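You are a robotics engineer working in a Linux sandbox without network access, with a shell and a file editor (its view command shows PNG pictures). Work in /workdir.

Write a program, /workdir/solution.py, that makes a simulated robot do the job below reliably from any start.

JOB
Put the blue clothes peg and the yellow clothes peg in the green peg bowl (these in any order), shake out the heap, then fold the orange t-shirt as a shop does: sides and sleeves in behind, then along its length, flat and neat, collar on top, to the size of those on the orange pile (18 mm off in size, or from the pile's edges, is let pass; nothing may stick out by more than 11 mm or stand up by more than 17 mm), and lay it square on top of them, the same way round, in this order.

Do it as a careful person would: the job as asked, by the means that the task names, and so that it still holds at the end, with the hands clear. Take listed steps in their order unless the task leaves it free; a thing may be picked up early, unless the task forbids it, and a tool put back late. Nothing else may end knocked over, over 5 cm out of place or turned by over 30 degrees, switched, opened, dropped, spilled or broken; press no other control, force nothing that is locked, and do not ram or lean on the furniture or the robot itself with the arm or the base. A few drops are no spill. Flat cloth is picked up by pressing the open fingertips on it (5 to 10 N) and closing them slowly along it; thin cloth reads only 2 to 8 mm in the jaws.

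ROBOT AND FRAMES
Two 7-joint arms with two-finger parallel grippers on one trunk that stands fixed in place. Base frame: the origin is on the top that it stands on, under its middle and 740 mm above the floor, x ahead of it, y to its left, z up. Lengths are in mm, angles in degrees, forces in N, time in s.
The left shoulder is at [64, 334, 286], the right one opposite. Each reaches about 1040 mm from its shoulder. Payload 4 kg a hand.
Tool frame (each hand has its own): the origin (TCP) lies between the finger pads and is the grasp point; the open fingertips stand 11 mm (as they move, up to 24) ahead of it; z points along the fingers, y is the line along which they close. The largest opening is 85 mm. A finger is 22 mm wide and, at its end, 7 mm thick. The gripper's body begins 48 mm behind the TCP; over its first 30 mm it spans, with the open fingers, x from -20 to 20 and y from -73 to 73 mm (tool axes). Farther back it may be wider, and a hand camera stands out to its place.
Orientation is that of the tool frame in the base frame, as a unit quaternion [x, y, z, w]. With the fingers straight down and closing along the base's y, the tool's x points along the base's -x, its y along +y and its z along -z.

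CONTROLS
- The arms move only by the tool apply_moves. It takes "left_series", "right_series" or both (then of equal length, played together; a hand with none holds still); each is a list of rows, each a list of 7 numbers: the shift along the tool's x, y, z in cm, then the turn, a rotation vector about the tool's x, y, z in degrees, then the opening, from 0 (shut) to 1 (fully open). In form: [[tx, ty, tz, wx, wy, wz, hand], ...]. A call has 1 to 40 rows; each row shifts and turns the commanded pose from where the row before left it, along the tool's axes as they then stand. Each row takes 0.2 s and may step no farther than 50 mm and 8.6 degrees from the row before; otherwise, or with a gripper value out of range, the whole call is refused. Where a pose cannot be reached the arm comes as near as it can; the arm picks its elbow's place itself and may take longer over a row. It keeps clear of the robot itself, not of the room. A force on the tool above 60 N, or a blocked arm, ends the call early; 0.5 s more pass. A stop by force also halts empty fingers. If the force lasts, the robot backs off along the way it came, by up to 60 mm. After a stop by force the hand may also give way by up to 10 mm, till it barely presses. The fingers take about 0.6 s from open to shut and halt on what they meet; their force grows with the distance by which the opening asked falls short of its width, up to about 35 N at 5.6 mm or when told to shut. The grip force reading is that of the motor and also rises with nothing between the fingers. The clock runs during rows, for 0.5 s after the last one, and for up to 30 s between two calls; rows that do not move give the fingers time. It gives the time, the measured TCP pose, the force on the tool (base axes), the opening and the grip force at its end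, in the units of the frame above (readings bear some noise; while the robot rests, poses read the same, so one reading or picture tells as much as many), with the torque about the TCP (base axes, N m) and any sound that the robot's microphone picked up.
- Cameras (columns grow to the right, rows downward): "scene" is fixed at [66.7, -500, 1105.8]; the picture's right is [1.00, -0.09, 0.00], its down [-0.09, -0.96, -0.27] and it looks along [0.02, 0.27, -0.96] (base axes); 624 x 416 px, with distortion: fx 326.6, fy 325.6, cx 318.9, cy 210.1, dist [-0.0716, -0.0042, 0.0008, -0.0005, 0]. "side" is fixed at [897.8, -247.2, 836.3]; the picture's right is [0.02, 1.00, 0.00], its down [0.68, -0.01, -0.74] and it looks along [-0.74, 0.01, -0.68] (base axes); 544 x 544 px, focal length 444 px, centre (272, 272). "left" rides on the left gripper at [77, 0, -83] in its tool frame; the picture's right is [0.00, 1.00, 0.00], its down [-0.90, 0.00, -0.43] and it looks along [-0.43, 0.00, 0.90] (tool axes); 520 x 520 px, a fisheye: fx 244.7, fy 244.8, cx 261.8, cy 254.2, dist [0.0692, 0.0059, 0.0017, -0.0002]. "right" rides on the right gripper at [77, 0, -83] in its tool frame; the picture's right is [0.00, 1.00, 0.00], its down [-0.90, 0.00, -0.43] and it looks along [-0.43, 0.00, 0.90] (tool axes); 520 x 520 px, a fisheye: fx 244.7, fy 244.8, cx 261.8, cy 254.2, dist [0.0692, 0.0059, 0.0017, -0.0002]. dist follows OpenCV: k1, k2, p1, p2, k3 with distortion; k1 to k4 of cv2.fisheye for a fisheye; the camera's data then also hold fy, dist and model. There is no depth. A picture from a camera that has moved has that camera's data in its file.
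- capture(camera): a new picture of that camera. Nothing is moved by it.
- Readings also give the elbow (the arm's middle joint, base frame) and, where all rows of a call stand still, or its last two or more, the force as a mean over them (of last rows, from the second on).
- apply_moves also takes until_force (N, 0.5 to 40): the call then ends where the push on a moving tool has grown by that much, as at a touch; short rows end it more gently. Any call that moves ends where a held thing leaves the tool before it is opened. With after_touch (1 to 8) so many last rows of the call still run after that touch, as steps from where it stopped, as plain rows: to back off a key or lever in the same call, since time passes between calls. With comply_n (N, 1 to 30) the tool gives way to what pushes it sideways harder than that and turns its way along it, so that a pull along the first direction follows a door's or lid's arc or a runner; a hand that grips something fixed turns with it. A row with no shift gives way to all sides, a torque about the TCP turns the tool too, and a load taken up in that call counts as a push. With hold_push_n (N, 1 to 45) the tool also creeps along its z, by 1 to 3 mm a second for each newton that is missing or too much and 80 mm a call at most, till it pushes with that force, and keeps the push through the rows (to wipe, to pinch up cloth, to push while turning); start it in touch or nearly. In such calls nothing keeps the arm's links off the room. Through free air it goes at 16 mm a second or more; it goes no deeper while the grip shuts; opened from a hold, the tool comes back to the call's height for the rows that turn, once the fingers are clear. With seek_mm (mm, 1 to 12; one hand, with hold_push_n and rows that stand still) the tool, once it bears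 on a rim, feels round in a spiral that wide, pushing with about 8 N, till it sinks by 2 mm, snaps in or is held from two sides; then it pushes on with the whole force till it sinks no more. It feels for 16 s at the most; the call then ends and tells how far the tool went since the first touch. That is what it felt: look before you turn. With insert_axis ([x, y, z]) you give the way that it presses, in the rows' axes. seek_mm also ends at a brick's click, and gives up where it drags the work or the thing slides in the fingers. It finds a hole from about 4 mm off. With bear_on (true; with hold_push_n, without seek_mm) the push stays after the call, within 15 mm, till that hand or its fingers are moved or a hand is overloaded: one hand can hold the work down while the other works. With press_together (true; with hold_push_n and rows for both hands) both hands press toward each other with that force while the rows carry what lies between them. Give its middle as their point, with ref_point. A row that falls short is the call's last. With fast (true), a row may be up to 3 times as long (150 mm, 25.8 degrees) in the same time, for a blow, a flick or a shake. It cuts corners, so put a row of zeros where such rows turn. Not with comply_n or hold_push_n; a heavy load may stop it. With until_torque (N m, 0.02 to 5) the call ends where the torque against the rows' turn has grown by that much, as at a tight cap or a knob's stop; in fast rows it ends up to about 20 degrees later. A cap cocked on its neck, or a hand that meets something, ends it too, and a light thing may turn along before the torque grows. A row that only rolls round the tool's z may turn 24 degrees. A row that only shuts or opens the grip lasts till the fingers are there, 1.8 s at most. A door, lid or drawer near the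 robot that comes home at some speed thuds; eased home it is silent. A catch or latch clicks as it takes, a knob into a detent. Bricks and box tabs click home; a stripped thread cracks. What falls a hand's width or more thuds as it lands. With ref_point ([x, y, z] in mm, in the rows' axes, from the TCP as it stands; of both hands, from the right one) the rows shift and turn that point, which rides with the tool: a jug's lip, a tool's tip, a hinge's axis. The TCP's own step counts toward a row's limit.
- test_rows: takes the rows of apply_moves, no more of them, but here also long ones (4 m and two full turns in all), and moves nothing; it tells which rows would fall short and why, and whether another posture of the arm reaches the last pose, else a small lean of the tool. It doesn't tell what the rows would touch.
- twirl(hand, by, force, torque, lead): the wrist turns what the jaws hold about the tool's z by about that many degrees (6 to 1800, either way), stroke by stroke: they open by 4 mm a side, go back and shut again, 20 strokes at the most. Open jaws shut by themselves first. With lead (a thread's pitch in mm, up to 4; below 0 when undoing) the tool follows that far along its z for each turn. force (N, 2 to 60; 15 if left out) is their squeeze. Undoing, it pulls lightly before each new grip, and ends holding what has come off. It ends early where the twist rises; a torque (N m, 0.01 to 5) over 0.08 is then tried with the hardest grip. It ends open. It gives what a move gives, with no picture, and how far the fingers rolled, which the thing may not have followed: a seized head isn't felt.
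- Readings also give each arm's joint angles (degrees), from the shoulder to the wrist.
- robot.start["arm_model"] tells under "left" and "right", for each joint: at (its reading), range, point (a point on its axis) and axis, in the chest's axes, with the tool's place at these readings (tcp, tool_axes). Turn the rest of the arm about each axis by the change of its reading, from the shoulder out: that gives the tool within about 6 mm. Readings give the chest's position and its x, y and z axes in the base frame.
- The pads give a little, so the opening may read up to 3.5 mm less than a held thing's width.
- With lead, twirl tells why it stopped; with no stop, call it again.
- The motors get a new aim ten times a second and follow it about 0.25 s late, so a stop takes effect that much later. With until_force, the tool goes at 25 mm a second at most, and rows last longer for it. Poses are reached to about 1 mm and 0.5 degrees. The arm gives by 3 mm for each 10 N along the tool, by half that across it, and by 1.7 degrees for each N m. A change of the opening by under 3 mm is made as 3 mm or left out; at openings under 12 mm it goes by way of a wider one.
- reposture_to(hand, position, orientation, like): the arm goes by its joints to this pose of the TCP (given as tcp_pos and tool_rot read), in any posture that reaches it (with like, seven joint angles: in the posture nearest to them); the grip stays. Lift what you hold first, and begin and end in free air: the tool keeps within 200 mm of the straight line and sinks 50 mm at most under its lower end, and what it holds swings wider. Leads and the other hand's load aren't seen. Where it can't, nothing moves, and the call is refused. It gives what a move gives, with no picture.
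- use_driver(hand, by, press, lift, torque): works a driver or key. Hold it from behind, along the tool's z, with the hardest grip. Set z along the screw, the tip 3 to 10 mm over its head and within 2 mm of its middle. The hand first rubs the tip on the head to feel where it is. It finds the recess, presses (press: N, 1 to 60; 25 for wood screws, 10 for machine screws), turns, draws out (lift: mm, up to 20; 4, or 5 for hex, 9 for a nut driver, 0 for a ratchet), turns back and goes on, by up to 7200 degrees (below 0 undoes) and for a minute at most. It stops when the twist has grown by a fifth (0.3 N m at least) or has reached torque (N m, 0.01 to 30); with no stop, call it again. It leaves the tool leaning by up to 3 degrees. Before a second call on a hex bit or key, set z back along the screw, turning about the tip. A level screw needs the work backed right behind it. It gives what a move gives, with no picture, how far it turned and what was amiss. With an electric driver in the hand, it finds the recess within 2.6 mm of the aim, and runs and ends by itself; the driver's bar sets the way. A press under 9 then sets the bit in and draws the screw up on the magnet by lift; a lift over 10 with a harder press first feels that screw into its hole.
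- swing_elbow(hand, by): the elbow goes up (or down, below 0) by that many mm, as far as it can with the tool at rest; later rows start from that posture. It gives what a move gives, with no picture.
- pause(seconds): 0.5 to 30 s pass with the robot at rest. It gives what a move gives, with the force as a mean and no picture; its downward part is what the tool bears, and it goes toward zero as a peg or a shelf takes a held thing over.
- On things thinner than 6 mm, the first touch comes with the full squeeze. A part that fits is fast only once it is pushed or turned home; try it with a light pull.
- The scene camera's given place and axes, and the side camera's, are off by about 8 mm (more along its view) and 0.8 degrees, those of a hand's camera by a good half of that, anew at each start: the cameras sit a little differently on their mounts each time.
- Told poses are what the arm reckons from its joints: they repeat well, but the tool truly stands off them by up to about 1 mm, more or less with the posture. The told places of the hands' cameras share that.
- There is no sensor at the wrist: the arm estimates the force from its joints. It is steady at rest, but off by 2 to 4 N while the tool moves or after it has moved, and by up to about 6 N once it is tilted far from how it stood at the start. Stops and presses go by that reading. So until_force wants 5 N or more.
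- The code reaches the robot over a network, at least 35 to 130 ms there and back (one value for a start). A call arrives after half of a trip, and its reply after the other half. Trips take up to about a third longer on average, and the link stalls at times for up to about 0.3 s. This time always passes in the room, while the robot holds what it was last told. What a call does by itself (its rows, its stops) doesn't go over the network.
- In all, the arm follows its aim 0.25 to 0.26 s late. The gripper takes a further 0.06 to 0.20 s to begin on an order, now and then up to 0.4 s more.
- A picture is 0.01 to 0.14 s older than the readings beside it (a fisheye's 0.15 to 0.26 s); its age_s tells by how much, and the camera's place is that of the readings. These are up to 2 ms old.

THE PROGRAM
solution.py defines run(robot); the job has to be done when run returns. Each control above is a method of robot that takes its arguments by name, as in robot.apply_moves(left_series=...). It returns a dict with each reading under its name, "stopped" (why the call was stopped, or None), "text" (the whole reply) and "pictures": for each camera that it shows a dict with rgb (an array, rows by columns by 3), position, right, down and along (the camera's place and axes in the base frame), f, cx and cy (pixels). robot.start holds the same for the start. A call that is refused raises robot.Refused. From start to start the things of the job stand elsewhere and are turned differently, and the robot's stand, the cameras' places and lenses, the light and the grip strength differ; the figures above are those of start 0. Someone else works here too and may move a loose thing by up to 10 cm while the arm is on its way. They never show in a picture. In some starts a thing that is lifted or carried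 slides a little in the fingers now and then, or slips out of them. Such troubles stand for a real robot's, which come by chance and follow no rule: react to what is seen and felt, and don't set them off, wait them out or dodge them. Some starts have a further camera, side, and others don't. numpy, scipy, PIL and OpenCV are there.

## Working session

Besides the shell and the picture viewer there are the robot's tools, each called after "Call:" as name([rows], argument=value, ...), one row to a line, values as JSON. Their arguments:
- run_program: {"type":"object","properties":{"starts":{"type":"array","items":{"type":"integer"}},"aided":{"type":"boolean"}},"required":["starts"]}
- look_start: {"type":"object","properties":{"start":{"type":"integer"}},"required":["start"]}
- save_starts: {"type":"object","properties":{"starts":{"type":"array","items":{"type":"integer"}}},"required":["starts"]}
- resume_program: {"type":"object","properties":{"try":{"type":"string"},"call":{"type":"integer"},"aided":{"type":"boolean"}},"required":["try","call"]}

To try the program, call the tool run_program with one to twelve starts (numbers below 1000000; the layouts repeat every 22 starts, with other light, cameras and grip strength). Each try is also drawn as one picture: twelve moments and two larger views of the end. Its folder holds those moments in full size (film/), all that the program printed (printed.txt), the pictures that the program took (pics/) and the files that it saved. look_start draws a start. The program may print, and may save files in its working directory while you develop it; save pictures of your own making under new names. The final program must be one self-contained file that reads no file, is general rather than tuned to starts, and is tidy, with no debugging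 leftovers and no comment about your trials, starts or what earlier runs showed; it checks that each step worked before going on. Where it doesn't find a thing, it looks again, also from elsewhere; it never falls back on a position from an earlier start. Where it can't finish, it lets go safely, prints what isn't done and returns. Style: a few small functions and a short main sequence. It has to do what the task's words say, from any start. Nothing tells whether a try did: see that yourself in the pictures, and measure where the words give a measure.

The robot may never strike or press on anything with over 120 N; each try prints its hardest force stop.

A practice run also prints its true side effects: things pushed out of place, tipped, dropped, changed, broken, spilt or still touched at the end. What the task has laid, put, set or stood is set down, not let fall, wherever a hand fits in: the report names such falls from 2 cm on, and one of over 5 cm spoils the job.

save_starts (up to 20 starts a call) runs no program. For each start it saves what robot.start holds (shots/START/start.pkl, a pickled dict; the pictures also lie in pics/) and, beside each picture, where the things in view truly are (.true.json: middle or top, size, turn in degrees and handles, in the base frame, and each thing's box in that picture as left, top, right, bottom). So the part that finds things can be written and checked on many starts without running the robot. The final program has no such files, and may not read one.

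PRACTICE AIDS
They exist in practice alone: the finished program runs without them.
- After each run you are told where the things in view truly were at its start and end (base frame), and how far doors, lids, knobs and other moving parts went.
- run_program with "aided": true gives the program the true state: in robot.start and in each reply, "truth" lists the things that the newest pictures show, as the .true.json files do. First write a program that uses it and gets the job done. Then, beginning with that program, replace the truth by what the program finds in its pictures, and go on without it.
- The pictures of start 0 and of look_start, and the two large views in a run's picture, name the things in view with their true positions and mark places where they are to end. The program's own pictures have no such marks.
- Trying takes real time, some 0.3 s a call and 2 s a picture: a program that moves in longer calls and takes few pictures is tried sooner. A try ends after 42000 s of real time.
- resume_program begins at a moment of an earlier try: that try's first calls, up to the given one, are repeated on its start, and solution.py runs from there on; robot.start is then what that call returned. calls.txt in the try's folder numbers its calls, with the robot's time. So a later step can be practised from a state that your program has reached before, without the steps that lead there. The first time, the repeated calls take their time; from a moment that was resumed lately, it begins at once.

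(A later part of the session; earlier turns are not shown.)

```bash
cd /workdir && cat src/c_eyes.py src/d_find.py src/e_pegs.py
```

```text
# ---------------------------------------------------------------- cameras

CELL = 2.0
GRID = np.stack(np.meshgrid(np.arange(-220, 860, CELL), np.arange(-1000, 760, CELL), indexing="ij"), -1)


def blur(image, size):
    return cv2.GaussianBlur(image.astype(np.float32), (0, 0), size / CELL)


def grown(mask, by):
    """The mask widened by so many mm, or narrowed if that is below 0."""
    if by < 0:
        return ~grown(~mask, -by)
    return cv2.distanceTransform((~mask).astype(np.uint8), cv2.DIST_L2, 5) <= by / CELL


def near(point, radius):
    return np.linalg.norm(GRID - point[:2], axis=2) < radius


def area(mask):
    return mask.sum() * CELL ** 2


def blobs(mask, least):
    """The connected parts of at least this area, the largest first."""
    labels = ndimage.label(mask)[0]
    sizes = np.bincount(labels.ravel())[1:] * CELL ** 2
    return [labels == i + 1 for i in np.argsort(-sizes)[:8] if sizes[i] >= least]


class View:
    """A picture (a hand's without its fingers), to be seen from straight above on the cells of GRID."""

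    def __init__(self, picture, camera, mounts, body):
        self.picture, self.camera, self.mounts, self.body = picture, camera, mounts, body
        self.rgb = picture["rgb"][:int(picture["cy"]) + 22 if camera in HANDS else None].astype(np.float32)
        self.wood = self.wood_tint()

    def pose(self, error=None):
        """The camera's place and axes, with the error of its mount taken out."""
        error = self.mounts[self.camera] if error is None else error
        axes = np.array([self.picture[name] for name in ("right", "down", "along")])
        return self.picture["position"] + error[:3] @ axes, Rotation.from_rotvec(np.radians(error[3:])).as_matrix() @ axes

    def pixels(self, points):
        lens = self.picture
        origin, axes = self.pose()
        x, y, z = np.moveaxis(((points - origin) @ axes.T).astype(np.float32), -1, 0)
        k, spread = [float(v) for v in lens.get("dist", [0] * 5)], np.hypot(x, y) + 1e-6
        angle = np.arctan2(spread, z)
        if lens.get("model") == "fisheye":
            scale = angle * np.polyval(k[::-1] + [1], angle ** 2) / spread
        else:
            scale = np.polyval([k[4], k[1], k[0], 1], np.tan(np.minimum(angle, 1)) ** 2) / np.maximum(z, 1)
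        return [np.where(angle < 1.02, centre + focal * scale * offset, -9).astype(np.float32)
                for centre, focal, offset in ((lens["cx"], lens["f"], x), (lens["cy"], lens.get("fy", lens["f"]), y))]

    def hidden(self, points):
        """Which points lie behind the robot's own body."""
        rays, balls = points - self.picture["position"], self.body[:, :3] - self.picture["position"]
        along = rays @ balls.T / np.linalg.norm(rays, axis=2, keepdims=True)
        return (along > np.sqrt(np.maximum((balls ** 2).sum(1) - self.body[:, 3] ** 2, 0))).any(2)

    def top(self, height):
        """Log colours on the plane at this height, and which cells are in sight."""
        points = np.dstack([GRID, np.full(GRID.shape[:2], height)])
        column, row = self.pixels(points)
        inside = (column > 0) & (column < self.rgb.shape[1] - 1) & (row > 0) & (row < len(self.rgb) - 1)
        hidden = self.hidden(points[2::4, 2::4]).repeat(4, 0).repeat(4, 1)
        return np.log(cv2.remap(self.rgb, column, row, cv2.INTER_LINEAR) + 4), inside & ~hidden

    def wood_tint(self):
        """The table's tint in this picture: the commonest one before the robot, unless that is the cloth's."""
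        colour, seen = self.top(0)
        tints = -np.diff(colour[seen & (np.abs(GRID - (200, -150)) < (200, 600)).all(2)])
        counts = ndimage.gaussian_filter(np.histogram2d(*tints.T, bins=200, range=[(-1, 1)] * 2)[0], (3, 5))
        score = counts + 0.8 * np.roll(counts, (-37, -13), (0, 1))
        peak = vec(*np.unravel_index(score.argmax(), score.shape)) / 100 - 1
        alike = (np.abs(tints - peak) < (0.11, 0.25)).all(1)
        return np.median(tints[alike], 0) if alike.any() else peak

    def tints(self, height):
        """Redness (across the range of the wood's own tints), yellowness and log colours; NaN out of sight."""
        colour, seen = self.top(height)
        colour[~seen] = np.nan
        red, yellow = np.moveaxis(-np.diff(colour) - self.wood, 2, 0)
        return red - 0.42 * yellow, yellow, colour


def grain(view):
    """The pattern of the bare table, and where it is seen."""
    red, yellow, _ = view.tints(0)
    red, yellow = blur(np.nan_to_num(red, nan=1), 4), blur(np.nan_to_num(yellow), 3)
    return yellow, (np.abs(red) < 0.07) & (np.abs(yellow) < 0.2)


def matches(first, second, half=18, slack=14):
    """Pairs of places at which two patterns show the same patch."""
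    free = grown(first[1] & second[1], -CELL * (half + 10))
    pairs, wide = [], half + slack
    for i, j in np.argwhere(free[wide:-wide:half, wide:-wide:half]) * half + wide:
        fit = cv2.matchTemplate(second[0][i - wide:i + wide + 1, j - wide:j + wide + 1],
                                first[0][i - half:i + half + 1, j - half:j + half + 1], cv2.TM_CCOEFF_NORMED)
        peak = np.maximum(fit - fit.max() + 0.03, 0)
        if fit.max() > 0.9 and peak[1:-1, 1:-1].sum() > 0.999 * peak.sum():
            pairs.append([GRID[i, j], GRID[i, j] + (vec(*ndimage.center_of_mass(peak)) - slack) * CELL])
    return np.array(pairs).reshape(-1, 2, 2)


def mount_errors(views):
    """How each camera sits on its mount (mm, degrees), such that all views agree on the table's pattern."""
    cameras = sorted({view.camera for view in views})
    spread = np.array([vec(5, 5, 6, 0.5, 0.5, 0.5) * (1 if camera in HANDS else 2) for camera in cameras])
    grains, links = [grain(view) for view in views], []
    for a, b in zip(*np.triu_indices(len(views), 1)):
        pairs = matches(grains[a], grains[b])
        links.append([(view, (np.c_[places, np.zeros(len(places))] - view.pose()[0]) @ view.pose()[1].T)
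                      for view, places in ((views[a], pairs[:, 0]), (views[b], pairs[:, 1]))])

    def errors(guess):
        return dict(zip(cameras, guess.reshape(-1, 6) * spread))

    def landing(view, rays, guess):
        origin, axes = view.pose(errors(guess)[view.camera])
        rays = rays @ axes
        return origin[:2] - rays[:, :2] * origin[2] / rays[:, 2:]

    def misses(guess):
        return np.concatenate([guess] + [(landing(*a, guess) - landing(*b, guess)).ravel() / 2 for a, b in links])

    return errors(optimize.least_squares(misses, np.zeros(spread.size), loss="soft_l1").x)


# ---------------------------------------------------------------- finding things

COLOURS = {
    "blue": lambda red, yellow: yellow < -0.36,
    "yellow": lambda red, yellow: (yellow > -0.04) & (red < -0.08) & (red + 0.42 * yellow > -0.18),
    "green": lambda red, yellow: (red + 0.42 * yellow < -0.26) & (yellow > -0.08),
    "tan": lambda red, yellow: (np.abs(red) < 0.045) & (yellow > -0.03) & (yellow < 0.2),
}


class Box(namedtuple("Box", "middle axis size")):
    """A rectangle: its middle, the heading of its first side and the lengths of its sides."""

    def point(self, along, across):
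        return self.middle + along * toward(self.axis) + across * toward(self.axis + 90)

    def local(self, points):
        return (points[..., :2] - self.middle[:2]) @ turn(UP, self.axis)[:2, :2]

    def holds(self, points, margin=0.0):
        return (np.abs(self.local(points)) < self.size / 2 + margin).all(-1)


def boxed(mask, axis=0.0, height=0.0):
    """The least rectangle round a mask, with the first side nearest to this heading."""
    middle, size, angle = cv2.minAreaRect(GRID[mask].astype(np.float32))
    quarters = round((axis - angle) / 90)
    return Box(at(middle, height), angle + 90 * quarters, np.roll(size, quarters) + CELL)


def agreed(sightings):
    """Of pairs (mask, in sight): the cells that are in the mask wherever they are in sight."""
    masks, seen = np.array(sightings).swapaxes(0, 1)
    return masks.any(0) & ~(seen & ~masks).any(0)


def coloured(views, name, height):
    tints = [view.tints(height)[:2] for view in views]
    return agreed([(COLOURS[name](blur(red, 1.5), blur(yellow, 1.5)), np.isfinite(blur(red, 1.5))) for red, yellow in tints])


def fabric(view, height):
    """Where this view shows orange cloth with its print, what is in sight, and the print alone."""
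    red, yellow, colour = view.tints(height)
    washed_out = np.interp(np.exp(colour[..., 0]), [204, 244, 259], [0, 0.04, 0.115])
    orange, seen = blur(np.nan_to_num(red + washed_out), 1.5) > 0.16, np.isfinite(blur(red, 1.5))
    gaps = ndimage.label(seen & ~orange)[0]
    holes = (np.bincount(gaps.ravel())[gaps] * CELL ** 2 < 12000) & grown(orange, 40)
    shade = blur(np.where(orange, np.nan_to_num(colour[..., 0]), 0), 20) / (blur(orange, 20) + 1e-6)
    return orange | holes, seen, holes & (colour[..., 2] + view.wood.sum() > shade + 0.1)


def cloth(views, height):
    """Where cloth lies; the scene camera counts only where no hand sees."""
    sightings = [fabric(view, height)[:2] for view in views]
    close = np.any([seen for view, (_, seen) in zip(views, sightings) if view.camera in HANDS], 0)
    return agreed([(mask, seen if view.camera in HANDS else seen & ~close) for view, (mask, seen) in zip(views, sightings)])


def find_table(views):
    """The table's top, as far to the left as the work goes; its axis points from the wall to the front edge."""
    parts = blobs(grown(grown(grown(coloured(views, "tan", 0), -4), 54), -50) & (GRID[..., 1] < 440), 2e5)
    if not parts:
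        raise Setback("the table is not in sight")
    return min((boxed(parts[0], axis) for axis in (-30, 30)), key=lambda box: box.size[0])


def crossing(origins, points):
    """The place nearest to the rays from these origins through these points."""
    across = [np.eye(3) - np.outer(unit(p - o), unit(p - o)) for o, p in zip(origins, points)]
    return np.linalg.solve(sum(across), sum(a @ o for a, o in zip(across, origins)))


def squared(mask, axis, height):
    """The rectangle that follows the middle parts of the four sides of a rounded mask."""
    box = boxed(mask, axis, height)
    rim = box.local(GRID[mask & grown(~mask, CELL)])
    lines = []
    for i, sign in ((0, 1), (0, -1), (1, 1), (1, -1)):
        side = rim[(sign * rim[:, i] > 0.25 * box.size[i]) & (np.abs(rim[:, 1 - i]) < 0.38 * box.size[1 - i])]
        lines.append(np.polyfit(side[:, 1 - i], side[:, i], 1))
    slopes, ends = np.array(lines).T
    ends = ends.reshape(2, 2)
    return Box(box.point(*ends.mean(1)), box.axis + np.degrees(slopes @ vec(-1, -1, 1, 1) / 4), ends @ vec(1, -1) + CELL)


def find_pile(views, where):
    """The top of the pile; its axis points from the collar over the print to the fold."""
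    for part in blobs(cloth(views, 40) & where, 25000):
        box = boxed(part)
        prints = [(view.pose()[0], white & part) for view in views for _, seen, white in [fabric(view, 40)]
                  if seen[part].mean() > 0.97 and area(white & part) > 1000]
        if area(part) > 0.84 * box.size.prod() and box.size.max() < 300 and len(prints) > 1:
            mark = crossing([origin for origin, _ in prints], [at(GRID[white].mean(0), 40) for _, white in prints])
            return squared(blobs(cloth(views, mark[2] - 7) & grown(part, 20), 0)[0], heading(mark - box.middle), mark[2])


def find_bowl(views, where):
    for part in blobs(grown(grown(coloured(views, "green", 45) & where, 10), -10), 3000):
        middle, radius = cv2.minEnclosingCircle(GRID[part].astype(np.float32))
        if radius < 80:
            return Box(at(middle, 45), 0, vec(2, 2) * radius)


def find_peg(views, where, colour):
    green = ndimage.binary_fill_holes(coloured(views, "green", 20))
    mask = coloured(views, colour, 20) & where & ~(grown(green, 5) & grown(~green, 5))
    for part in blobs(grown(grown(mask, 4), -4), 350):
        cells = GRID[part]
        axis = heading(np.linalg.eigh(np.cov(cells.T))[1][:, 1])
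        low, high = np.percentile(Box(vec(0, 0), axis, None).local(cells), [1, 99], 0)
        length, width = high - low
        if 1.7 * width < length < 95:
            return Box(turn(UP, axis) @ at((low + high) / 2, 20), axis, high - low)


def find_shirt(views, where):
    """The outline of the loose shirt, and its print as far as that shows."""
    for part in blobs(grown(grown(cloth(views, 4) & where, -3), 3), 12000):
        return ndimage.binary_fill_holes(part), part & np.any([fabric(view, 4)[2] for view in views if view.camera in HANDS], 0)


def relief(views, box):
    """Points on the surface within a box, at the heights where two views show the same weave."""
    along, across = np.meshgrid(*[np.arange(-side / 2, side / 2, 1.5) for side in box.size])
    places = box.point(along[..., None], across[..., None])

    def weave(view, rise):
        light = np.log(cv2.remap(view.rgb, *view.pixels(places + rise * UP), cv2.INTER_CUBIC).sum(2).clip(1))
        detail = blur(light, 1.6) - blur(light, 6)
        return detail / np.sqrt(blur(detail ** 2, 6) + 1e-9)

    rises = np.arange(-6, 70, 1.5)
    fits = np.array([blur(weave(views[0], rise) * weave(views[1], rise), 14) for rise in rises])
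    heights = ndimage.median_filter(rises[fits.argmax(0)][::4, ::4], 5)
    return (places[::4, ::4] + heights[..., None] * UP)[fits.max(0)[::4, ::4] > 0.25]


class Eyes:
    """Takes pictures; at first it learns how the cameras sit and where the table is."""

    def __init__(self, rig):
        self.rig, self.mounts = rig, {camera: np.zeros(6) for camera in HANDS + ("scene",)}
        first = [View(rig.state["pictures"][camera], camera, self.mounts, rig.body(camera)) for camera in self.mounts]
        self.learn_table(first)
        self.latest = self.look_round()
        self.mounts.update(mount_errors(first[:2] + self.latest))
        self.learn_table(first[:2] + self.latest)

    def learn_table(self, views):
        self.table = find_table(views)
        self.top = self.table.holds(GRID, 10)
        self.rig.walls = [(self.table.point(-self.table.size[0] / 2, 0), toward(self.table.axis))]

    def snap(self, camera):
        return View(self.rig.robot.capture(camera=camera)["pictures"][camera], camera, self.mounts, self.rig.body(camera))

    def lookout(self, hand, spot, apart, height):
        """The way that aims this hand's camera at a spot, from as near above it as the arm comes with ease."""
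        foot = self.rig.chain[hand].foot
        way = at(spot, 0) + vec(0, SIDE[hand] * apart / 2, 0) - foot
        reach = np.clip(np.linalg.norm(way), 320, 620)
        slant = np.degrees(np.arctan2((at(spot, 0) - foot) @ unit(way) - reach, height + 80))
        return [Step(at(foot + unit(way) * (reach - CAMERA), height), aim(heading(way), slant - 92))]

    def look(self, spots, apart=0, height=400):
        choices = {hand: [self.lookout(hand, spot, apart, height)] for hand, spot in spots.items()}
        if len(spots) > 1:
            self.rig.both([choices])
        else:
            self.rig.one(*choices.values(), hands=spots)
        self.rig.wait(0.5)
        return [self.snap(hand) for hand in spots]

    def look_round(self):
        right = self.rig.chain["right"].foot + 350 * toward(self.table.axis - 66)
        return self.look({"left": (380, 200), "right": right}) + [self.snap("scene")] + self.look_at((335, -120))

    def look_at(self, spot):
        """Pictures from both hands, side by side over a spot."""
        return self.look(dict.fromkeys(HANDS, spot), apart=280) + [self.snap("scene")]

    def find(self, name, finder, views):
        """What a finder sees in these views, or else on a new look round."""
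        found = finder(views)
        if found is None:
            found = finder(self.look_round())
        if found is None:
            raise Setback(f"the {name} is not in sight")
        return found


# ---------------------------------------------------------------- pegs

def take_peg(rig, eyes, colour, peg):
    """Looks at the peg from close by and grips it across; returns the hand that holds it."""
    rots = [aim(peg.axis + half, -90) for half in (0, 180)]
    hand, way = rig.one([[touching(peg.middle - 50 * rot[:, 0], 150, rot, 36), touching(peg.middle, 12, rot, 36)] for rot in rots])
    rig.wait(0.5)
    peg = find_peg([eyes.snap(hand)], near(peg.middle, 70), colour)
    if peg is None or peg.size[0] < 55:
        raise Setback(f"the {colour} peg has moved")
    yaw = heading(way[0].rot[:, 0])
    rot = rig.chain[hand].eased(touching(peg.middle, 12, aim(yaw + wrapped(2 * (peg.axis - yaw)) / 2, -90), 36)).rot
    rig.go({hand: [touching(peg.middle, 75, rot, 36), touching(peg.middle, 32, rot, 36, rows=2)]})
    rig.move({hand: [touching(peg.middle, 0, rot, 36)]}, pace=2.5, until_force=6)
    floor = rig.tip(hand)[2]
    rig.go({hand: [touching(peg.middle, floor + 3, rot, 36), Step(opening=10, rows=4), Step(rows=3)]})
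    rig.go({hand: [Step(rig.pos(hand) + 140 * UP, rows=5)]})
    if not 11 < rig.opening(hand) < 26:
        raise Setback(f"the {colour} peg is not in the jaws")
    return hand


def lower_into_bowl(rig, eyes, hand, bowl, offset):
    """Sets the held peg down in the bowl, lying along y, this far ahead of the middle."""
    rots = [aim(yaw, -90) for yaw in (-90, 90)]
    for _ in range(3):
        ways = [[touching(bowl.middle - CAMERA * rot[:, 0], 170, rot, 10), touching(bowl.middle, 20, rot, 10)] for rot in rots]
        _, way = rig.one(ways, [hand])
        rig.wait(0.5)
        before, bowl = bowl, eyes.find("bowl", lambda views: find_bowl(views, eyes.top), [eyes.snap(hand)])
        if np.linalg.norm(bowl.middle - before.middle) < 15:
            break
    spot, rot = bowl.middle + vec(offset, 0, 0), way[0].rot
    rig.go({hand: [touching(spot, 95, rot, 10), touching(spot, 60, rot, 10, rows=2)]})
    rig.move({hand: [touching(spot, 6, rot, 10)]}, pace=2.5, until_force=5)
    rig.go({hand: [Step(rig.pos(hand) + UP, opening=26, rows=3), Step(rows=2), Step(rig.pos(hand) + 60 * UP, rows=4), touching(spot, 170, rot, 26)]})


def stow_peg(rig, eyes, colour, offset):
    """One attempt at a peg; true if it lies in the bowl already."""
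    bowl = eyes.find("bowl", lambda views: find_bowl(views, eyes.top), eyes.latest)
    peg = eyes.find(colour + " peg", lambda views: find_peg([v for v in views if v.camera in HANDS], eyes.top, colour), eyes.latest)
    if np.linalg.norm((peg.middle - bowl.middle)[:2]) < bowl.size[0] / 3:
        return True
    hand = take_peg(rig, eyes, colour, peg)
    lower_into_bowl(rig, eyes, hand, bowl, offset)
    eyes.latest = eyes.look({hand: rig.tip(hand)}, height=260)
    return False


def put_back(rig, eyes):
    """After a setback, sets down a peg that is still held, lifts the hands and looks round."""
    for hand in HANDS:
        if rig.holds(hand):
            rig.move({hand: [touching(rig.tip(hand), 2, rig.rot(hand), rig.asked[hand])]}, pace=5, until_force=5)
    open_hands(rig, HANDS)
    eyes.latest = eyes.look_round()


def stow_pegs(rig, eyes):
    """Goes on until both pegs are seen in the bowl."""
    for _ in range(12):
        try:
            if all(stow_peg(rig, eyes, colour, offset) for colour, offset in (("blue", -13), ("yellow", 13))):
                return
        except Setback as setback:
            print("Taking the peg anew:", setback)
            put_back(rig, eyes)
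    raise Setback("a peg does not get into the bowl")


# ---------------------------------------------------------------- board

def push_board(rig, pile, goal, bowl):
    """Sets two fingertips down behind the end of the board under pile and bowl, and slides the pile to the goal."""
    along, across = pile.local(goal.middle)
    rims = -pile.size[1] / 2 - 33, max(pile.local(bowl.middle)[1] + bowl.size[0] / 2, pile.size[1] / 2) + 16
    rim = rims[int(across < 0)]
    slant = np.clip(along / across, -0.3, 0.3)
    contact = 0.6 * slant * (rim - np.mean(rims))
    start, end = pile.point(contact, rim - 45 * np.sign(across)), goal.point(contact + slant * across - along, rim)
    back = unit(at(start - end, 0))
    places = [(start, 160, pile), (start, 25, pile), (start, 6, pile), (end, 6, goal), (end + 12 * back, 10, goal), (end + 25 * back, 160, goal)]
    hand, way = rig.one([[touching(place, z, turn(vec(0, 1, 0), lean) @ aim(box.axis + quarter, -90), JAWS) for place, z, box in places]
                         for lean in (0, 3) for quarter in (90, -90)])
    rig.go({hand: way[:1]})
    if not rig.move({hand: way[1:2]}, until_force=8):
        raise Setback("there is no room beside the board")
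    rig.go({hand: way[2:3]}, pace=20)
    rig.go({hand: way[3:]})


def slide_board(rig, eyes, pile, goal):
    """Slides the board until the pile stands at the goal; returns the pile as it is seen there."""
    for _ in range(5):
        views = eyes.look_at(pile.middle)
        top = eyes.find("pile", lambda seen: blobs(cloth(seen, 50) & near(pile.middle, 400), 25000) or None, views)[0]
        pile = pile._replace(middle=at(GRID[top].mean(0), pile.middle[2]))
        length = abs(pile.local(goal.middle)[1])
        if length < 18:
            return pile
        share = 0.6 if length > 280 else 1
        stage = Box(*[now + share * (then - now) for now, then in zip(pile, goal)])
        push_board(rig, pile, stage, eyes.find("bowl", lambda seen: find_bowl(seen, near(pile.middle, 400)), views))
        pile = stage
    raise Setback("the board does not slide to its place")
```

```bash
cd /workdir && cat src/f_cloth.py src/g_spread.py
```

```text
# ---------------------------------------------------------------- handling cloth

Bar = namedtuple("Bar", "middle height facing half lean splay opening rows", defaults=(0, 0, 0, 1))


def bar_end(bar, side, half_turn):
    """The step for the hand at one end of the line between two pinches; the jaws close across that line."""
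    across = toward(bar.facing + 90)
    rot = turn(across, bar.lean) @ turn(toward(bar.facing), -side * bar.splay) @ aim(bar.facing + 90 * side + half_turn, -90)
    return touching(at(bar.middle, 0) + side * bar.half * across, bar.height, rot, bar.opening, bar.rows)


def bar_on(first, second, facing):
    """The bar between two points on the table, facing as nearly this way as it can."""
    turned = (heading(second - first) - facing) % 180 - 90
    return Bar((at(first, 0) + at(second, 0)) / 2, 0, facing + turned, np.linalg.norm(second - first) / 2)


def descent(bar, opening=40):
    return [bar._replace(height=bar.height + above, opening=opening, rows=rows) for above, rows in ((170, 1), (70, 1), (9, 2), (0, 2))]


def begin_bars(rig, routes):
    return rig.both([{hand: [[bar_end(bar, swap * SIDE[hand], half_turn) for bar in bars] for half_turn in (0, 180)] for hand in HANDS}
                     for bars in routes for swap in (1, -1)])


def part(ways, first, last=None):
    return {hand: way[first:last] for hand, way in ways.items()}


def pinch(rig, ways):
    """Presses the open fingertips on the cloth and closes them; returns the rest of the ways."""
    rig.go(part(ways, 0, 1))
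    free = {hand: rig.force(hand)[2] for hand in ways}
    rig.go(part(ways, 1, 2))
    for _ in range(3):
        room = {hand: rig.pos(hand)[2] - way[2].pos[2] - 11 * abs(way[2].rot[2, 0]) for hand, way in ways.items()}
        sink = {hand: min(room[hand] - 0.5, 5, (7 - rig.force(hand)[2] + free[hand]) * 0.6) for hand in ways}
        if max(np.abs(list(sink.values()))) < 2:
            break
        rig.go({hand: [Step(rig.pos(hand) - sink[hand] * UP)] for hand in ways})
    rig.go({hand: [Step(rig.pos(hand) + 2 * UP, opening=0), Step(rows=2)] for hand in ways})
    return part(ways, 3)


def carry(rig, ways, pace=48.0):
    rig.mind_elbows(ways)
    rig.go(ways, pace)
    if not all(rig.holds(hand) for hand in ways):
        raise Setback("the shirt is not in the jaws")


def shake(rig, hands, swing, times):
    rests = {hand: rig.here(hand) for hand in hands}
    rig.move({hand: [rig.chain[hand].eased(rest._replace(pos=rest.pos + swing)), Step(), rest, Step()] * times + [Step(rows=2)]
              for hand, rest in rests.items()}, pace=145)


def stretch(rig, most):
    """Draws the hands apart until the cloth between them is taut; returns half their distance."""
    line = unit(rig.tip("left") - rig.tip("right"))
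    slack = max(most - np.linalg.norm(rig.tip("left") - rig.tip("right")), 0) / 2
    rig.move({hand: [Step(rig.pos(hand) + SIDE[hand] * slack * line)] for hand in HANDS}, pace=5, until_force=5)
    return np.linalg.norm(rig.tip("left") - rig.tip("right")) / 2


def widened(ways, by):
    """Two hands' ways, each so much farther from the other."""
    return {hand: [own._replace(pos=own.pos + by * unit(at(own.pos - other.pos, 0))) for own, other in zip(way, ways[OTHER[hand]])]
            for hand, way in ways.items()}


def letting_go(bar, drift):
    return [bar._replace(middle=bar.middle + drift, height=bar.height + 5, opening=36, rows=3),
            bar._replace(middle=bar.middle + 2 * drift, height=bar.height + 50, opening=50, rows=2),
            bar._replace(middle=bar.middle + 2 * drift, height=bar.height + 180, opening=50)]


# ---------------------------------------------------------------- shaking out

SHIRT = vec(472, 346)


class Bench(namedtuple("Bench", "free hem axis far")):
    """Where the shirt is worked: the free cells, the place and heading for its hem, and how far out it may be flung."""

    def point(self, short):
        return self.hem - short * toward(self.axis)


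def extremity(mask, direction):
    """A place to pinch just inside the point that lies farthest this way."""
    cells = GRID[mask]
    return at(cells[np.linalg.norm(cells - cells[np.argmax(cells @ toward(direction)[:2])], axis=1) < 30].mean(0), 0)


def hem_heading(mask):
    """The heading toward the hem, if that shows as a straight edge with square corners."""
    cells, fills = GRID[mask], {}
    for direction in range(0, 360, 3):
        along, across = (cells @ turn(UP, direction)[:2, :2]).T
        end = across[along > along.max() - 110]
        if np.ptp(end) < 1.1 * SHIRT[1] and np.ptp(along) > 220:
            fills[direction] = len(end) * CELL ** 2 / 110 / max(np.ptp(end), SHIRT[1])
    if max(fills.values(), default=0) > 0.87:
        return max(fills, key=fills.get)


def outline(mask, axis, least=0):
    """The box along the straight sides of the shirt, from the hem to the collar; the outer side may hang out of sight."""
    frame = Box(vec(0, 0, 0), axis, None)
    along, across = frame.local(GRID[mask]).T
    marks = along.min() + np.linspace(0.1, 0.53, 20) * np.ptp(along)
    sides = np.array([np.percentile(across[np.abs(along - mark) < 5], [0, 100]) for mark in marks])
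    sides[:, 1] = np.maximum(sides[:, 1], sides[:, 0] + least)
    slope, offset = np.polyfit(marks, sides.mean(1), 1)
    frame = Box(frame.point(0, offset), axis + np.degrees(slope), None)
    along, across = frame.local(GRID[mask]).T
    hem, collar = np.percentile(along[np.abs(across) < 80], [0.1, 99.9])
    return Box(frame.point((hem + collar) / 2, 0), frame.axis, vec(collar - hem, np.median(np.diff(sides))))


def lies_flat(mask, shirt, free):
    """Whether the body shows in its full size, with both shoulders, as far as it lies on the table."""
    along, across = np.moveaxis(shirt.local(GRID), 2, 0)
    body = shirt.holds(GRID, -12) & (along + 0.45 * np.abs(across) < shirt.size[0] / 2 - 8) & (along < shirt.size[0] / 2 - 25)
    return (np.abs(shirt.size - SHIRT) < 20).all() and area(body & grown(free, -10) & ~mask) < 300


def laying(run, height):
    """Distances from the end, heights and leans of a back swing that lands the low end first, and of the draw after it."""
    return [(run, height, 25), (run + 145, height, 38), (run + 145, height, 38), (run + 145, height - 75, 38),
            (run + 95, height - 175, 35), (45, 45, 5), (0, 12, 0)]


def lay_down(rig, ways):
    carry(rig, part(ways, 0, -5), 149)
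    carry(rig, part(ways, -5, -3))
    rig.go(part(ways, -3))


def drawing_out(bench, yaw, run):
    """The way on which one hand lays the hanging shirt out along the table."""
    end, rot = bench.point(30), aim(yaw, -90)
    way = [touching(bench.point(30 + short), z, turn(toward(bench.axis + 90), 1.3 * lean) @ rot) for short, z, lean in laying(run, 630)]
    return way + [touching(end, 18, rot, 36, 3), touching(end, 65, rot, 50, 2), touching(end, 200, rot, 50)]


def trail(rig, bench, point, facing):
    """Lifts the shirt by one pinch, shakes it and draws it out."""
    bars = descent(Bar(point, point[2], facing, 0), 45) + [Bar(point, point[2] + 200, facing, 0)]
    hand, way = rig.one([[bar_end(bar, 1, half_turn) for bar in bars] + drawing_out(bench, yaw, run)
                         for yaw, run in ((0, 480), (-60, 480), (60, 480), (-60, 250)) for half_turn in (0, 180)])
    ways = pinch(rig, {hand: way})
    carry(rig, part(ways, 0, 2), 70)
    shake(rig, [hand], 90 * UP, 2)
    lay_down(rig, part(ways, 2))


def fling(rig, grip, routes, widest):
    """Lifts the shirt by two pinches to the start of a route, draws it taut, shakes it and lays it behind the hands."""
    def whole(route):
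        rise = [Bar(*[a + share * (b - a) for a, b in zip(grip, route[0])])._replace(height=height * route[0].height)
                for share, height in ((0, 0.25), (0.25, 0.6), (0.5, 0.8), (0.75, 0.95))]
        return descent(grip) + rise + route + letting_go(route[-1], 0)

    ways = pinch(rig, begin_bars(rig, [whole(route) for route in routes]))
    carry(rig, part(ways, 0, 5), 70)
    ways = widened(part(ways, 4), stretch(rig, widest) - grip.half - 8)
    rig.go(part(ways, 0, 1))
    shake(rig, HANDS, 70 * unit(routes[0][-1].middle - routes[0][0].middle) + 40 * UP, 2)
    lay_down(rig, part(ways, 1))


def by_a_corner(rig, bench, mask, variety=0):
    """Takes the corner that points to the nearer arm, or one so many degrees farther round."""
    middle = at(GRID[mask].mean(0), 0)
    foot = rig.chain["left" if middle[1] > 200 else "right"].foot
    handy = mask & grown(bench.free, -30) & near(foot, 760) & ~near(foot, 115) & ~near(vec(0, 0), 190)
    if not handy.any():
        raise Setback("the shirt is out of reach")
    direction = heading(foot - middle) + variety
    trail(rig, bench, extremity(handy, direction), direction - 90)


def by_the_end(rig, bench, mask):
    trail(rig, bench, extremity(mask, bench.axis + 180), bench.axis - 90)


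def fling_inward(rig, bench, first, second, drop):
    """Lays the shirt toward the robot, so that what hung lowest, this far below the hands, lies farthest out."""
    grip = bar_on(first, second, 0)
    hang = Bar(vec(bench.far, -330, 0), drop + 70, 0, grip.half, -17)
    run = min(bench.far - 170, 320)
    end = Bar(hang.middle - vec(run, 0, 0), 18, 0, grip.half)
    fling(rig, grip, [[hang, hang._replace(height=drop, rows=2), end._replace(height=max(18, drop - run - 10)), end]], 640)


def by_both_ends(rig, bench, mask):
    fling_inward(rig, bench, extremity(mask, bench.axis + 180), extremity(mask, bench.axis), 330)


def by_the_sleeves(rig, bench, mask):
    tip = extremity(mask, 0)
    other = max((extremity(mask, direction) for direction in (100, -100)), key=lambda p: np.linalg.norm(p - tip))
    fling_inward(rig, bench, tip, other, 400)


def by_the_hem(rig, bench, mask, turn_over=False):
    """Swings the collar out behind the hands and draws the hem to its place."""
    hem = bench.axis + wrapped(hem_heading(mask) - bench.axis)
    along = GRID @ toward(hem)[:2]
    grip = bar_on(*[extremity(mask & (along > along[mask].max() - 110), hem + side) for side in (40, -40)], hem)
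    routes = [[Bar(bench.point(short), z, bench.axis + spin, grip.half, -lean if spin else lean) for short, z, lean in laying(250, 515)]
              for spin in ((180, -180) if turn_over else (0, 180, -180))]
    fling(rig, grip, routes, 420)


def next_hold(bench, mask, flat, done):
    """How to take the shirt up next, given its shape and the holds so far (None after one that failed)."""
    if hem_heading(mask) is not None and [hold for hold in done if hold][-4:].count(by_the_hem) < (4 if flat else 2):
        return by_the_hem
    if done[-1:] in ([by_a_corner], [by_the_end]):
        return by_both_ends if np.ptp(GRID[mask] @ toward(bench.axis)[:2]) > 495 or done[-2:] == [by_the_end] * 2 else by_the_end
    return by_the_sleeves if done[-1:] == [by_both_ends] else by_a_corner


def see_shirt(eyes, bench):
    views = eyes.look({"left": bench.point(150), "right": bench.point(520)}) + [eyes.snap("scene")]
    return eyes.find("shirt", lambda seen: find_shirt(seen, bench.free), views)


def retrieve(rig, bench):
    """After a setback, lays out on the table what still hangs from a hand."""
    bearers = [hand for hand in HANDS if rig.holds(hand) and rig.tip(hand)[2] > 60][-1:]
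    open_hands(rig, [hand for hand in HANDS if hand not in bearers])
    if bearers:
        hand, way = rig.one([drawing_out(bench, yaw, run) for run in (480, 250) for yaw in (0, -90, 90, 180)], bearers)
        lay_down(rig, {hand: way})


def shake_out(rig, eyes, bench):
    """Works the shirt until it lies flat, print up, in its place; returns its outline."""
    done = []
    while len(done) < 24:
        mask, mark = see_shirt(eyes, bench)
        hem = hem_heading(mask)
        shirt = None if hem is None else outline(mask, hem - 180, SHIRT[1])
        flat = shirt is not None and lies_flat(mask, shirt, bench.free)
        if flat and area(mark) > 800 and abs(hem - bench.axis) < 12 and abs(shirt.local(bench.point(220))[1]) < 40:
            return shirt
        hold = next_hold(bench, mask, flat, done)
        manner = {by_a_corner: [150 * done.count(hold)], by_the_hem: [flat and area(mark) <= 800]}.get(hold, [])
        done.append(hold)
        try:
            hold(rig, bench, mask, *manner)
        except Setback as setback:
            print("Taking the shirt anew:", setback)
            done.append(None)
            retrieve(rig, bench)
    raise Setback("the shirt does not come to lie flat")
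```

```bash
cd /workdir && cat src/h_fold.py src/i_main.py; cat body.py; cat dev/lab.py
```

```text
# ---------------------------------------------------------------- folding

ROLL = 13.0


def tuck(rig, shirt, offset):
    """Lifts the shirt along a line so far from its middle and lets the side beyond it fall in behind.

    The line runs in a little toward the shoulder, which spreads again when the shirt hangs folded.
    """
    side = np.sign(offset)
    out = toward(shirt.axis + 90 * side)
    grip = bar_on(shirt.point(28 - shirt.size[0] / 2, offset + 4 * side), shirt.point(shirt.size[0] / 2 - 42, offset - 11 * side), heading(out))
    held = grip._replace(half=grip.half + 4)
    down = held._replace(middle=held.middle + 12 * out, height=7, rows=2)
    route = [held._replace(middle=held.middle - 165 * out, height=175), held._replace(height=25), down]
    ways = pinch(rig, begin_bars(rig, [descent(grip) + route + letting_go(down, 8 * out)]))
    carry(rig, part(ways, 0, 3), 40)
    rig.go(part(ways, 3))


def see_folded(eyes, bench, axis, width, slack):
    """The outline of the shirt, which should be about this wide and have nothing beyond its left side."""
    mask, mark = see_shirt(eyes, bench)
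    shirt = outline(mask, axis)
    beyond = mask & (shirt.local(GRID)[..., 1] > shirt.size[1] / 2 + 9)
    if abs(shirt.size[1] - width) > slack or abs(shirt.size[0] - SHIRT[0] - 10) > 20 or area(beyond) > 150 or area(mark) < 800:
        raise Setback("a side has not folded in neatly")
    return shirt, mask


def fold_sides(rig, eyes, bench, shirt, width):
    """Folds both sides and sleeves in behind; returns the outline of the strip."""
    tuck(rig, shirt, (width - ROLL) / 2)
    shirt, _ = see_folded(eyes, bench, shirt.axis, (width + SHIRT[1]) / 2, 22)
    tuck(rig, shirt, shirt.size[1] / 2 - width + ROLL)
    strip, mask = see_folded(eyes, bench, shirt.axis, width, 9)
    if area(mask & ~strip.holds(GRID, 9)) > 150:
        raise Setback("a sleeve sticks out")
    return strip


def lay_on_pile(rig, strip, pile):
    """Lifts the strip across its middle, so that it hangs folded, tips it over the pile's edge and draws it on."""
    grip = Bar(strip.point(3, 0), 0, strip.axis + 180, 54, 0, 16)
    facing = grip.facing + wrapped(pile.axis - grip.facing)
    held = grip._replace(half=55, splay=22)
    route = [grip._replace(height=90), held._replace(middle=grip.middle + vec(40, -20, 0), height=260),
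             held._replace(middle=grip.middle + vec(90, -30, 0), height=290, facing=(grip.facing + facing) / 2),
             held._replace(middle=grip.middle + vec(70, 0, 0), height=310, facing=facing, lean=20)]
    arc = (-150, 250), (-140, 200), (-65, 190), (10, 150), (55, 95), (74, 36)
    route += [held._replace(middle=pile.point(along, 4), height=pile.middle[2] + height, facing=facing, lean=30) for along, height in arc]
    route.append(Bar(pile.point(103, 4), pile.middle[2] + 22, facing, grip.half + 3, 25, 13))
    ways = pinch(rig, begin_bars(rig, [descent(grip, 50) + route + letting_go(route[-1], 8 * toward(facing))]))
    carry(rig, part(ways, 0, 4))
    carry(rig, part(ways, 4, -3), 44)
    rig.go(part(ways, -3))


def pat(rig, point, floor):
    """Presses a bump down with both fingertips."""
    hand, way = rig.one([[touching(point, z, aim(yaw, -90), 24) for z in (200, point[2] + 8, floor, 200)] for yaw in (0, 90, -90)])
    rig.go({hand: way[:1]})
    rig.move({hand: way[1:2]}, pace=5, until_force=8)
    rig.go({hand: way[2:]})


def check_stack(rig, eyes, pile):
    """Pats the shirt flat where it needs that, and makes sure that it lies square on the pile."""
    for pats in range(3):
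        views = eyes.look_at(pile.middle)
        stack = find_pile(views, near(pile.middle, 250))
        if stack is None or stack.middle[2] < pile.middle[2] + 10:
            raise Setback("the shirt does not lie folded on the pile")
        points = relief(views, stack._replace(middle=at(stack.middle, pile.middle[2]), size=stack.size - 30))
        rise = np.ptp(np.percentile(points[:, 2], [50, 99])) if len(points) else 0
        if rise < 11 or pats == 2:
            break
        pat(rig, points[points[:, 2].argmax()], pile.middle[2] + 8)
    edges = np.abs(pile.local(stack.middle)) + np.abs(stack.size - pile.size - 10) / 2
    loose = blobs(cloth(views, stack.middle[2] - 7) & near(pile.middle, 250), 0)[0] & ~stack.holds(GRID, 13)
    if edges.max() > 14 or abs(wrapped(stack.axis - pile.axis)) > 6 or area(loose) > 100 or rise > 16:
        raise Setback("the shirt does not lie neatly on the pile")


def clear_pile(rig, eyes, bench, pile):
    """Takes the shirt off the pile, if it lies there."""
    points = relief(eyes.look_at(pile.middle), pile._replace(size=pile.size - 60))
    raised = points[points[:, 2] > pile.middle[2] + 16]
    if len(raised) > 60:
        corner = raised[np.argmax(raised @ toward(pile.axis - 120))]
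        trail(rig, bench, at(corner, pile.middle[2] + 6), pile.axis)


# ---------------------------------------------------------------- the job

def make_room(rig, eyes, pile):
    """Finds a place to spread the shirt, beside the board or where that stood; returns it and the pile as it then stands."""
    foot = rig.chain["right"].foot
    far = min(GRID[eyes.top & (np.abs(GRID[..., 1] - foot[1]) < 5)][:, 0].max() - 60, 670)
    hem, axis = at(pile.point(20, -288), 0), pile.axis + 34
    if np.linalg.norm(hem - rig.chain["left"].foot) > 680:
        pile = slide_board(rig, eyes, pile, Box(np.maximum(pile.middle, (340, 312, 0)), 0, pile.size))
        hem = vec(np.clip(far - 115, 257, 345), pile.middle[1] - 160, 0)
        axis = heading(hem - vec(max(hem[0], foot[0] + 235), foot[1], 0))
    return Bench(eyes.top & ~pile.holds(GRID, 15), hem, axis, far), pile


def stack_shirt(rig, eyes, bench, pile, attempts=4):
    """Shakes the shirt out, folds it and lays it on the pile; begins anew where the result is not neat."""
    for left in reversed(range(attempts)):
        shirt = shake_out(rig, eyes, bench)
        try:
            strip = fold_sides(rig, eyes, bench, shirt, pile.size[1] - 3)
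            pile = eyes.find("pile", lambda views: find_pile(views, near(pile.middle, 300)), eyes.look_at(pile.middle))
            lay_on_pile(rig, strip, pile)
            return check_stack(rig, eyes, pile)
        except Setback as setback:
            if not left:
                raise
            print("Folding anew:", setback)
            retrieve(rig, bench)
            clear_pile(rig, eyes, bench, pile)


def run(robot):
    rig = Rig(robot)
    undone = ["the pegs are not in the bowl", "the shirt is not folded neatly on the pile"]
    try:
        eyes = Eyes(rig)
        home = eyes.find("pile", lambda views: find_pile(views, eyes.top), eyes.latest)
        stow_pegs(rig, eyes)
        undone.pop(0)
        bench, pile = make_room(rig, eyes, home)
        try:
            stack_shirt(rig, eyes, bench, pile)
            undone = ["the board is not back in its place"]
        finally:
            retrieve(rig, bench)
            slide_board(rig, eyes, pile, home)
    except (Setback, robot.Refused) as trouble:
        open_hands(rig, HANDS)
        print(f"Not done: {' and '.join(undone)} ({trouble}).")
def go(robot):
    s=27
    trialq(robot,S20,2,57,14,((15,40,0,14),(120,60,10,14),(220,80,0,16),(335,95,-25,20),(330,190,-25,s)),
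      [(20,235,-10,s,-90,45),(-70,245,10,s,-60,10),(-145,235,30,s),(-135,200,30,s),(-65,185,30,s),(10,145,30,s),(55,90,30,s),(74,36,25,20),(103,22,25,12)],cuts=(4,))

def sheet(V,box,z,name):
    """composite of both hand views over a box, fold end up"""
    t=SPY[0].things['orange t-shirt']; b=box._replace(middle=at(box.middle,0))
    a,c=np.meshgrid(np.arange(150,-150,-.8),np.arange(140,-140,-.8),indexing='ij'); P=b.point(a[...,None],c[...,None])+z*UP
    L,R=[cv2.remap(v.rgb,*v.pixels(P),cv2.INTER_CUBIC) for v in V[:2]]; R=R*L[100:250,165:185].mean((0,1))/R[100:250,165:185].mean((0,1))
    im=np.where((P[...,1]>b.middle[1])[...,None],L,R); im=np.ascontiguousarray((im+1.2*(im-cv2.GaussianBlur(im,(0,0),8))).clip(0,255).astype(np.uint8)[...,::-1])
    px=lambda a,c:(int((140-c)/.8),int((150-a)/.8))
    cv2.rectangle(im,px(122,107.5),px(-122,-107.5),(0,255,0),1)
    for q in t['corners']: cv2.circle(im,px(*b.local(vec(*q))),3,(255,0,0),-1)
    for q,l in zip(t['own_corners']+[t['neck']],'hHSsN'): u,w=px(*b.local(vec(*q))); cv2.putText(im,l,(u-5,w+5),0,.5,(0,0,0),2)
    cv2.putText(im,f"top {t['top_z']}",(5,370),0,.55,(0,0,0),2); cv2.imwrite(name+'.png',im)
    p=relief(V,Box(at(b.middle,z-27),b.axis,vec(200,180))); log('RELIEF',I(np.percentile(p[:,2],[1,10,50,90,99])),I(b.local(p[p[:,2].argmax()])))
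NS=[0]
def side(rig,w=130):
    im=rig.robot.capture(camera='side')['pictures']['side']; m=(rig.tip('left')+rig.tip('right'))/2; m[2]/=2
    u,v=[int(np.clip(x,w,544-w)) for x in View.pixels(type('V',(),{'picture':im,'pose':lambda s:(vec(*im['position']),np.array([im[n] for n in('right','down','along')]))})(),m)]
    NS[0]+=1; cv2.imwrite(f's{NS[0]:02d}.png',im['rgb'][v-w:v+w,u-w:u+w,::-1])
S20=Box(vec(330,-58,0),-90.6,vec(490,203))
def trial(robot,strip,along,half,splay,stages,cuts=(),opening=50,after=None,drift=8,pace=44,toe=0):
    rig,spy,eyes,pile,bench=resumed(robot)
    grip = Bar(strip.point(along, 0), 0, strip.axis + 180, half, 0, splay, toe=toe)
    facing = grip.facing + wrapped(pile.axis + 1 - grip.facing)
    def over(along, height, lean, splay, half):
        return Bar(pile.point(along, 0), pile.middle[2] + height, facing, half, lean, splay)
    s,h=stages[0][3:5]
    route = [grip._replace(height=90), grip._replace(middle=grip.middle + vec(40, -20, 0), height=260, splay=s, half=h, toe=0),
             Bar(grip.middle + vec(90, -30, 0), 290, (grip.facing + facing) / 2, h, 0, s),
             Bar(grip.middle + vec(70, 0, 0), 310, facing, h, 20, s)]+[over(*a) for a in stages]
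    ways = pinch(rig, begin_bars(rig, [descent(grip, opening) + route + letting_go(route[-1], drift * toward(facing))]))
    marks=sorted({0,4,4+len(stages),*cuts})
    for a,b in zip(marks,marks[1:]):
        carry(rig,part(ways,a,b),pace if a>4 else 44)
        if b in cuts: side(rig)
    rig.go(part(ways, -3))
    def see(name):
        V=eyes.look_at(pile.middle); p=spy.things['folded orange t-shirt']; sheet(V,Box(vec(*p['centre']),p['yaw']-90,None),76,name); metrics()
    see('end1')
    if after: after(rig,pile); see('end2')
def zroute(strip,pile,inset,half,splay,stages):
    grip = Bar(strip.point(strip.size[0]/2-inset, 0), 0, strip.axis + 180, half, 0, splay)
    facing = grip.facing + wrapped(pile.axis + 1.4 - grip.facing)
    def over(along, height, lean, splay, half, rows=1):
        return Bar(pile.point(along, 0), pile.middle[2] + height, facing, half, lean, splay, 0, rows)
    s,h=stages[0][3:5]; held=grip._replace(splay=s,half=h)
    route = [grip._replace(height=90), held._replace(middle=strip.point(130,0), height=280),
             held._replace(middle=strip.point(20,0), height=480),
             held._replace(middle=strip.point(0,30), height=500, facing=(grip.facing + facing) / 2),
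             held._replace(middle=strip.point(-40,0), height=510, facing=facing)]+[over(*a) for a in stages]
    return grip,route,facing
def trialz(robot,strip,inset,half,splay,stages,cuts=(),opening=50,after=None,drift=-6,pace=44,where=None):
    rig,spy,eyes,pile,bench=resumed(robot); pile=where or pile
    grip,route,facing=zroute(strip,pile,inset,half,splay,stages)
    ways = pinch(rig, begin_bars(rig, [descent(grip, opening) + route + letting_go(route[-1], drift * toward(facing))]))
    marks=sorted({0,5,5+len(stages),*cuts})
    for a,b in zip(marks,marks[1:]):
        carry(rig,part(ways,a,b),pace if a>5 else 44)
        if b in cuts: side(rig,190)
    rig.go(part(ways, -3))
    def see(name):
        V=eyes.look_at(pile.middle); p=spy.things['folded orange t-shirt']; sheet(V,where or Box(vec(*p['centre']),p['yaw']-90,None),23 if where else 76,name); metrics()
    see('end1')
    if after: after(rig,pile); see('end2')
Bar = namedtuple("Bar", "middle height facing half lean splay opening rows toe", defaults=(0, 0, 0, 1, 0))
def bar_end(bar, side, half_turn):
    across = toward(bar.facing + 90)
    rot = turn(across, bar.lean) @ turn(toward(bar.facing), -side * bar.splay) @ aim(bar.facing + (90 - bar.toe) * side + half_turn, -90)
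    return touching(at(bar.middle, 0) + side * bar.half * across, bar.height, rot, bar.opening, bar.rows)
def triald(robot,strip,along,half,splay,stages,cuts=(),pace=44,drift=8):
    rig,spy,eyes,pile,bench=resumed(robot)
    grip=Bar(strip.point(along,0),0,strip.axis+180,half,0,splay); ahead=toward(grip.facing)
    route=[grip._replace(middle=grip.middle+a*ahead,height=z,lean=l,half=half+2) for a,z,l in stages]
    ways = pinch(rig, begin_bars(rig, [descent(grip, 50) + route + letting_go(route[-1], drift * ahead)]))
    marks=sorted({0,len(stages),*cuts})
    for a,b in zip(marks,marks[1:]):
        carry(rig,part(ways,a,b),pace)
        if b in cuts: side(rig)
    rig.go(part(ways, -3))
    V=eyes.look_at(pile.middle); close_shot(V,route[-1].middle-105*ahead,74,'end1')
    p=relief(V,Box(at(route[-1].middle-105*ahead,49),grip.facing,vec(200,180))); log('RELIEF',I(np.percentile(p[:,2],[1,10,50,90,99]))); metrics()
def trialh(robot,strip,along,half,splay,first,stages,cuts=(),opening=50,drift=8,pace=44,back=120):
    rig,spy,eyes,pile,bench=resumed(robot)
    grip = Bar(strip.point(along, 0), 0, strip.axis + 180, half, 0, splay); ahead=toward(grip.facing)
    facing = grip.facing + wrapped(pile.axis + 1 - grip.facing)
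    def over(along, height, lean, splay, half):
        return Bar(pile.point(along, 3), pile.middle[2] + height, facing, half, lean, splay)
    s,h=stages[0][3:5]
    route=[grip._replace(middle=grip.middle+a*ahead,height=z,lean=l,half=h,splay=sp) for a,z,l,sp in first]
    m=grip.middle+back*ahead
    route += [Bar(m + vec(60, 0, 0), 305, (grip.facing + facing) / 2, h, 0, s), Bar(m + vec(40, 0, 0), 310, facing, h, 20, s)]+[over(*a) for a in stages]
    ways = pinch(rig, begin_bars(rig, [descent(grip, opening) + route + letting_go(route[-1], drift * toward(facing))]))
    marks=sorted({0,len(first)+2,len(route),*cuts})
    for a,b in zip(marks,marks[1:]):
        carry(rig,part(ways,a,b),pace)
        if b in cuts: side(rig)
    rig.go(part(ways, -3))
    V=eyes.look_at(pile.middle); p=spy.things['folded orange t-shirt']; sheet(V,Box(vec(*p['centre']),p['yaw']-90,None),76,'end1'); metrics()
def trialq(robot,strip,along,half,splay,first,stages,cuts=(),opening=50,drift=8,pace=48,lat=3):
    rig,spy,eyes,pile,bench=resumed(robot)
    grip = Bar(strip.point(along, 0), 0, strip.axis + 180, half, 0, splay); ahead=toward(grip.facing)
    facing = grip.facing + wrapped(pile.axis + 1 - grip.facing)
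    def over(along, height, lean, splay, across=0, turned=0):
        return Bar(pile.point(along, lat+across), pile.middle[2] + height, facing+turned, half+1, lean, splay)
    route=[grip._replace(middle=grip.middle+a*ahead,height=z,lean=l,half=half+1,splay=sp) for a,z,l,sp in first]+[over(*a) for a in stages]
    ways = pinch(rig, begin_bars(rig, [descent(grip, opening) + route + letting_go(route[-1], drift * toward(facing))]))
    marks=sorted({0,len(route),*cuts})
    for a,b in zip(marks,marks[1:]):
        carry(rig,part(ways,a,b),pace if a else 48)
        if b in cuts: side(rig)
    rig.go(part(ways, -3))
    V=eyes.look_at(pile.middle); p=spy.things['folded orange t-shirt']; sheet(V,Box(vec(*p['centre']),p['yaw']-90,None),76,'end1'); metrics()
```

Call:
resume_program(try="061_start20", call=211, aided=true)

```text
start 20: the program ran to its end; ended at 409 s after 10 calls; force stops 0; side effects: pile board was pushed out of place; class tee is still touched; picture: runs/075_start20/film.png
truly, at the start (base frame, mm): blue clothes peg middle [361.0, -34.0, 20.0], turned 77.0 degrees; green peg bowl middle [241.0, -32.0, 32.0], turned 89.0 degrees; yellow clothes peg middle [421.0, -35.0, 20.0], turned 101.0 degrees; orange t-shirt middle [77.0, -725.0, 35.0], its own corners (two of the hem, then the upper outer ends) [[157.0, -722.0, 2.0], [82.0, -749.0, 2.0], [50.0, -628.0, 1.0], [144.0, -791.0, 3.0]], the middle of its top edge [-21.0, -684.0, 2.0], 18% lying open; folded orange t-shirt middle [323.0, -226.0, 43.0], turned 90.0 degrees; folded orange t-shirt middle [317.0, -232.0, 22.0], turned 88.0 degrees; shirt board middle [319.0, -159.0, 6.0], turned 89.0 degrees
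truly, at the end (base frame, mm): blue clothes peg middle [228.0, 505.0, 28.0], turned 90.0 degrees; green peg bowl middle [240.0, 505.0, 32.0], turned 91.0 degrees; yellow clothes peg middle [251.0, 506.0, 27.0], turned 94.0 degrees; orange t-shirt middle [333.0, 231.0, 183.0], its own corners (two of the hem, then the upper outer ends) [[367.0, 208.0, 58.0], [296.0, 285.0, 55.0], [336.0, 215.0, 137.0], [327.0, 264.0, 135.0]], the middle of its top edge [316.0, 200.0, 70.0], 9% lying open; folded orange t-shirt middle [331.0, 332.0, 43.0], turned 88.0 degrees; folded orange t-shirt middle [320.0, 306.0, 22.0], turned 88.0 degrees; shirt board middle [321.0, 380.0, 6.0], turned 89.0 degrees
```

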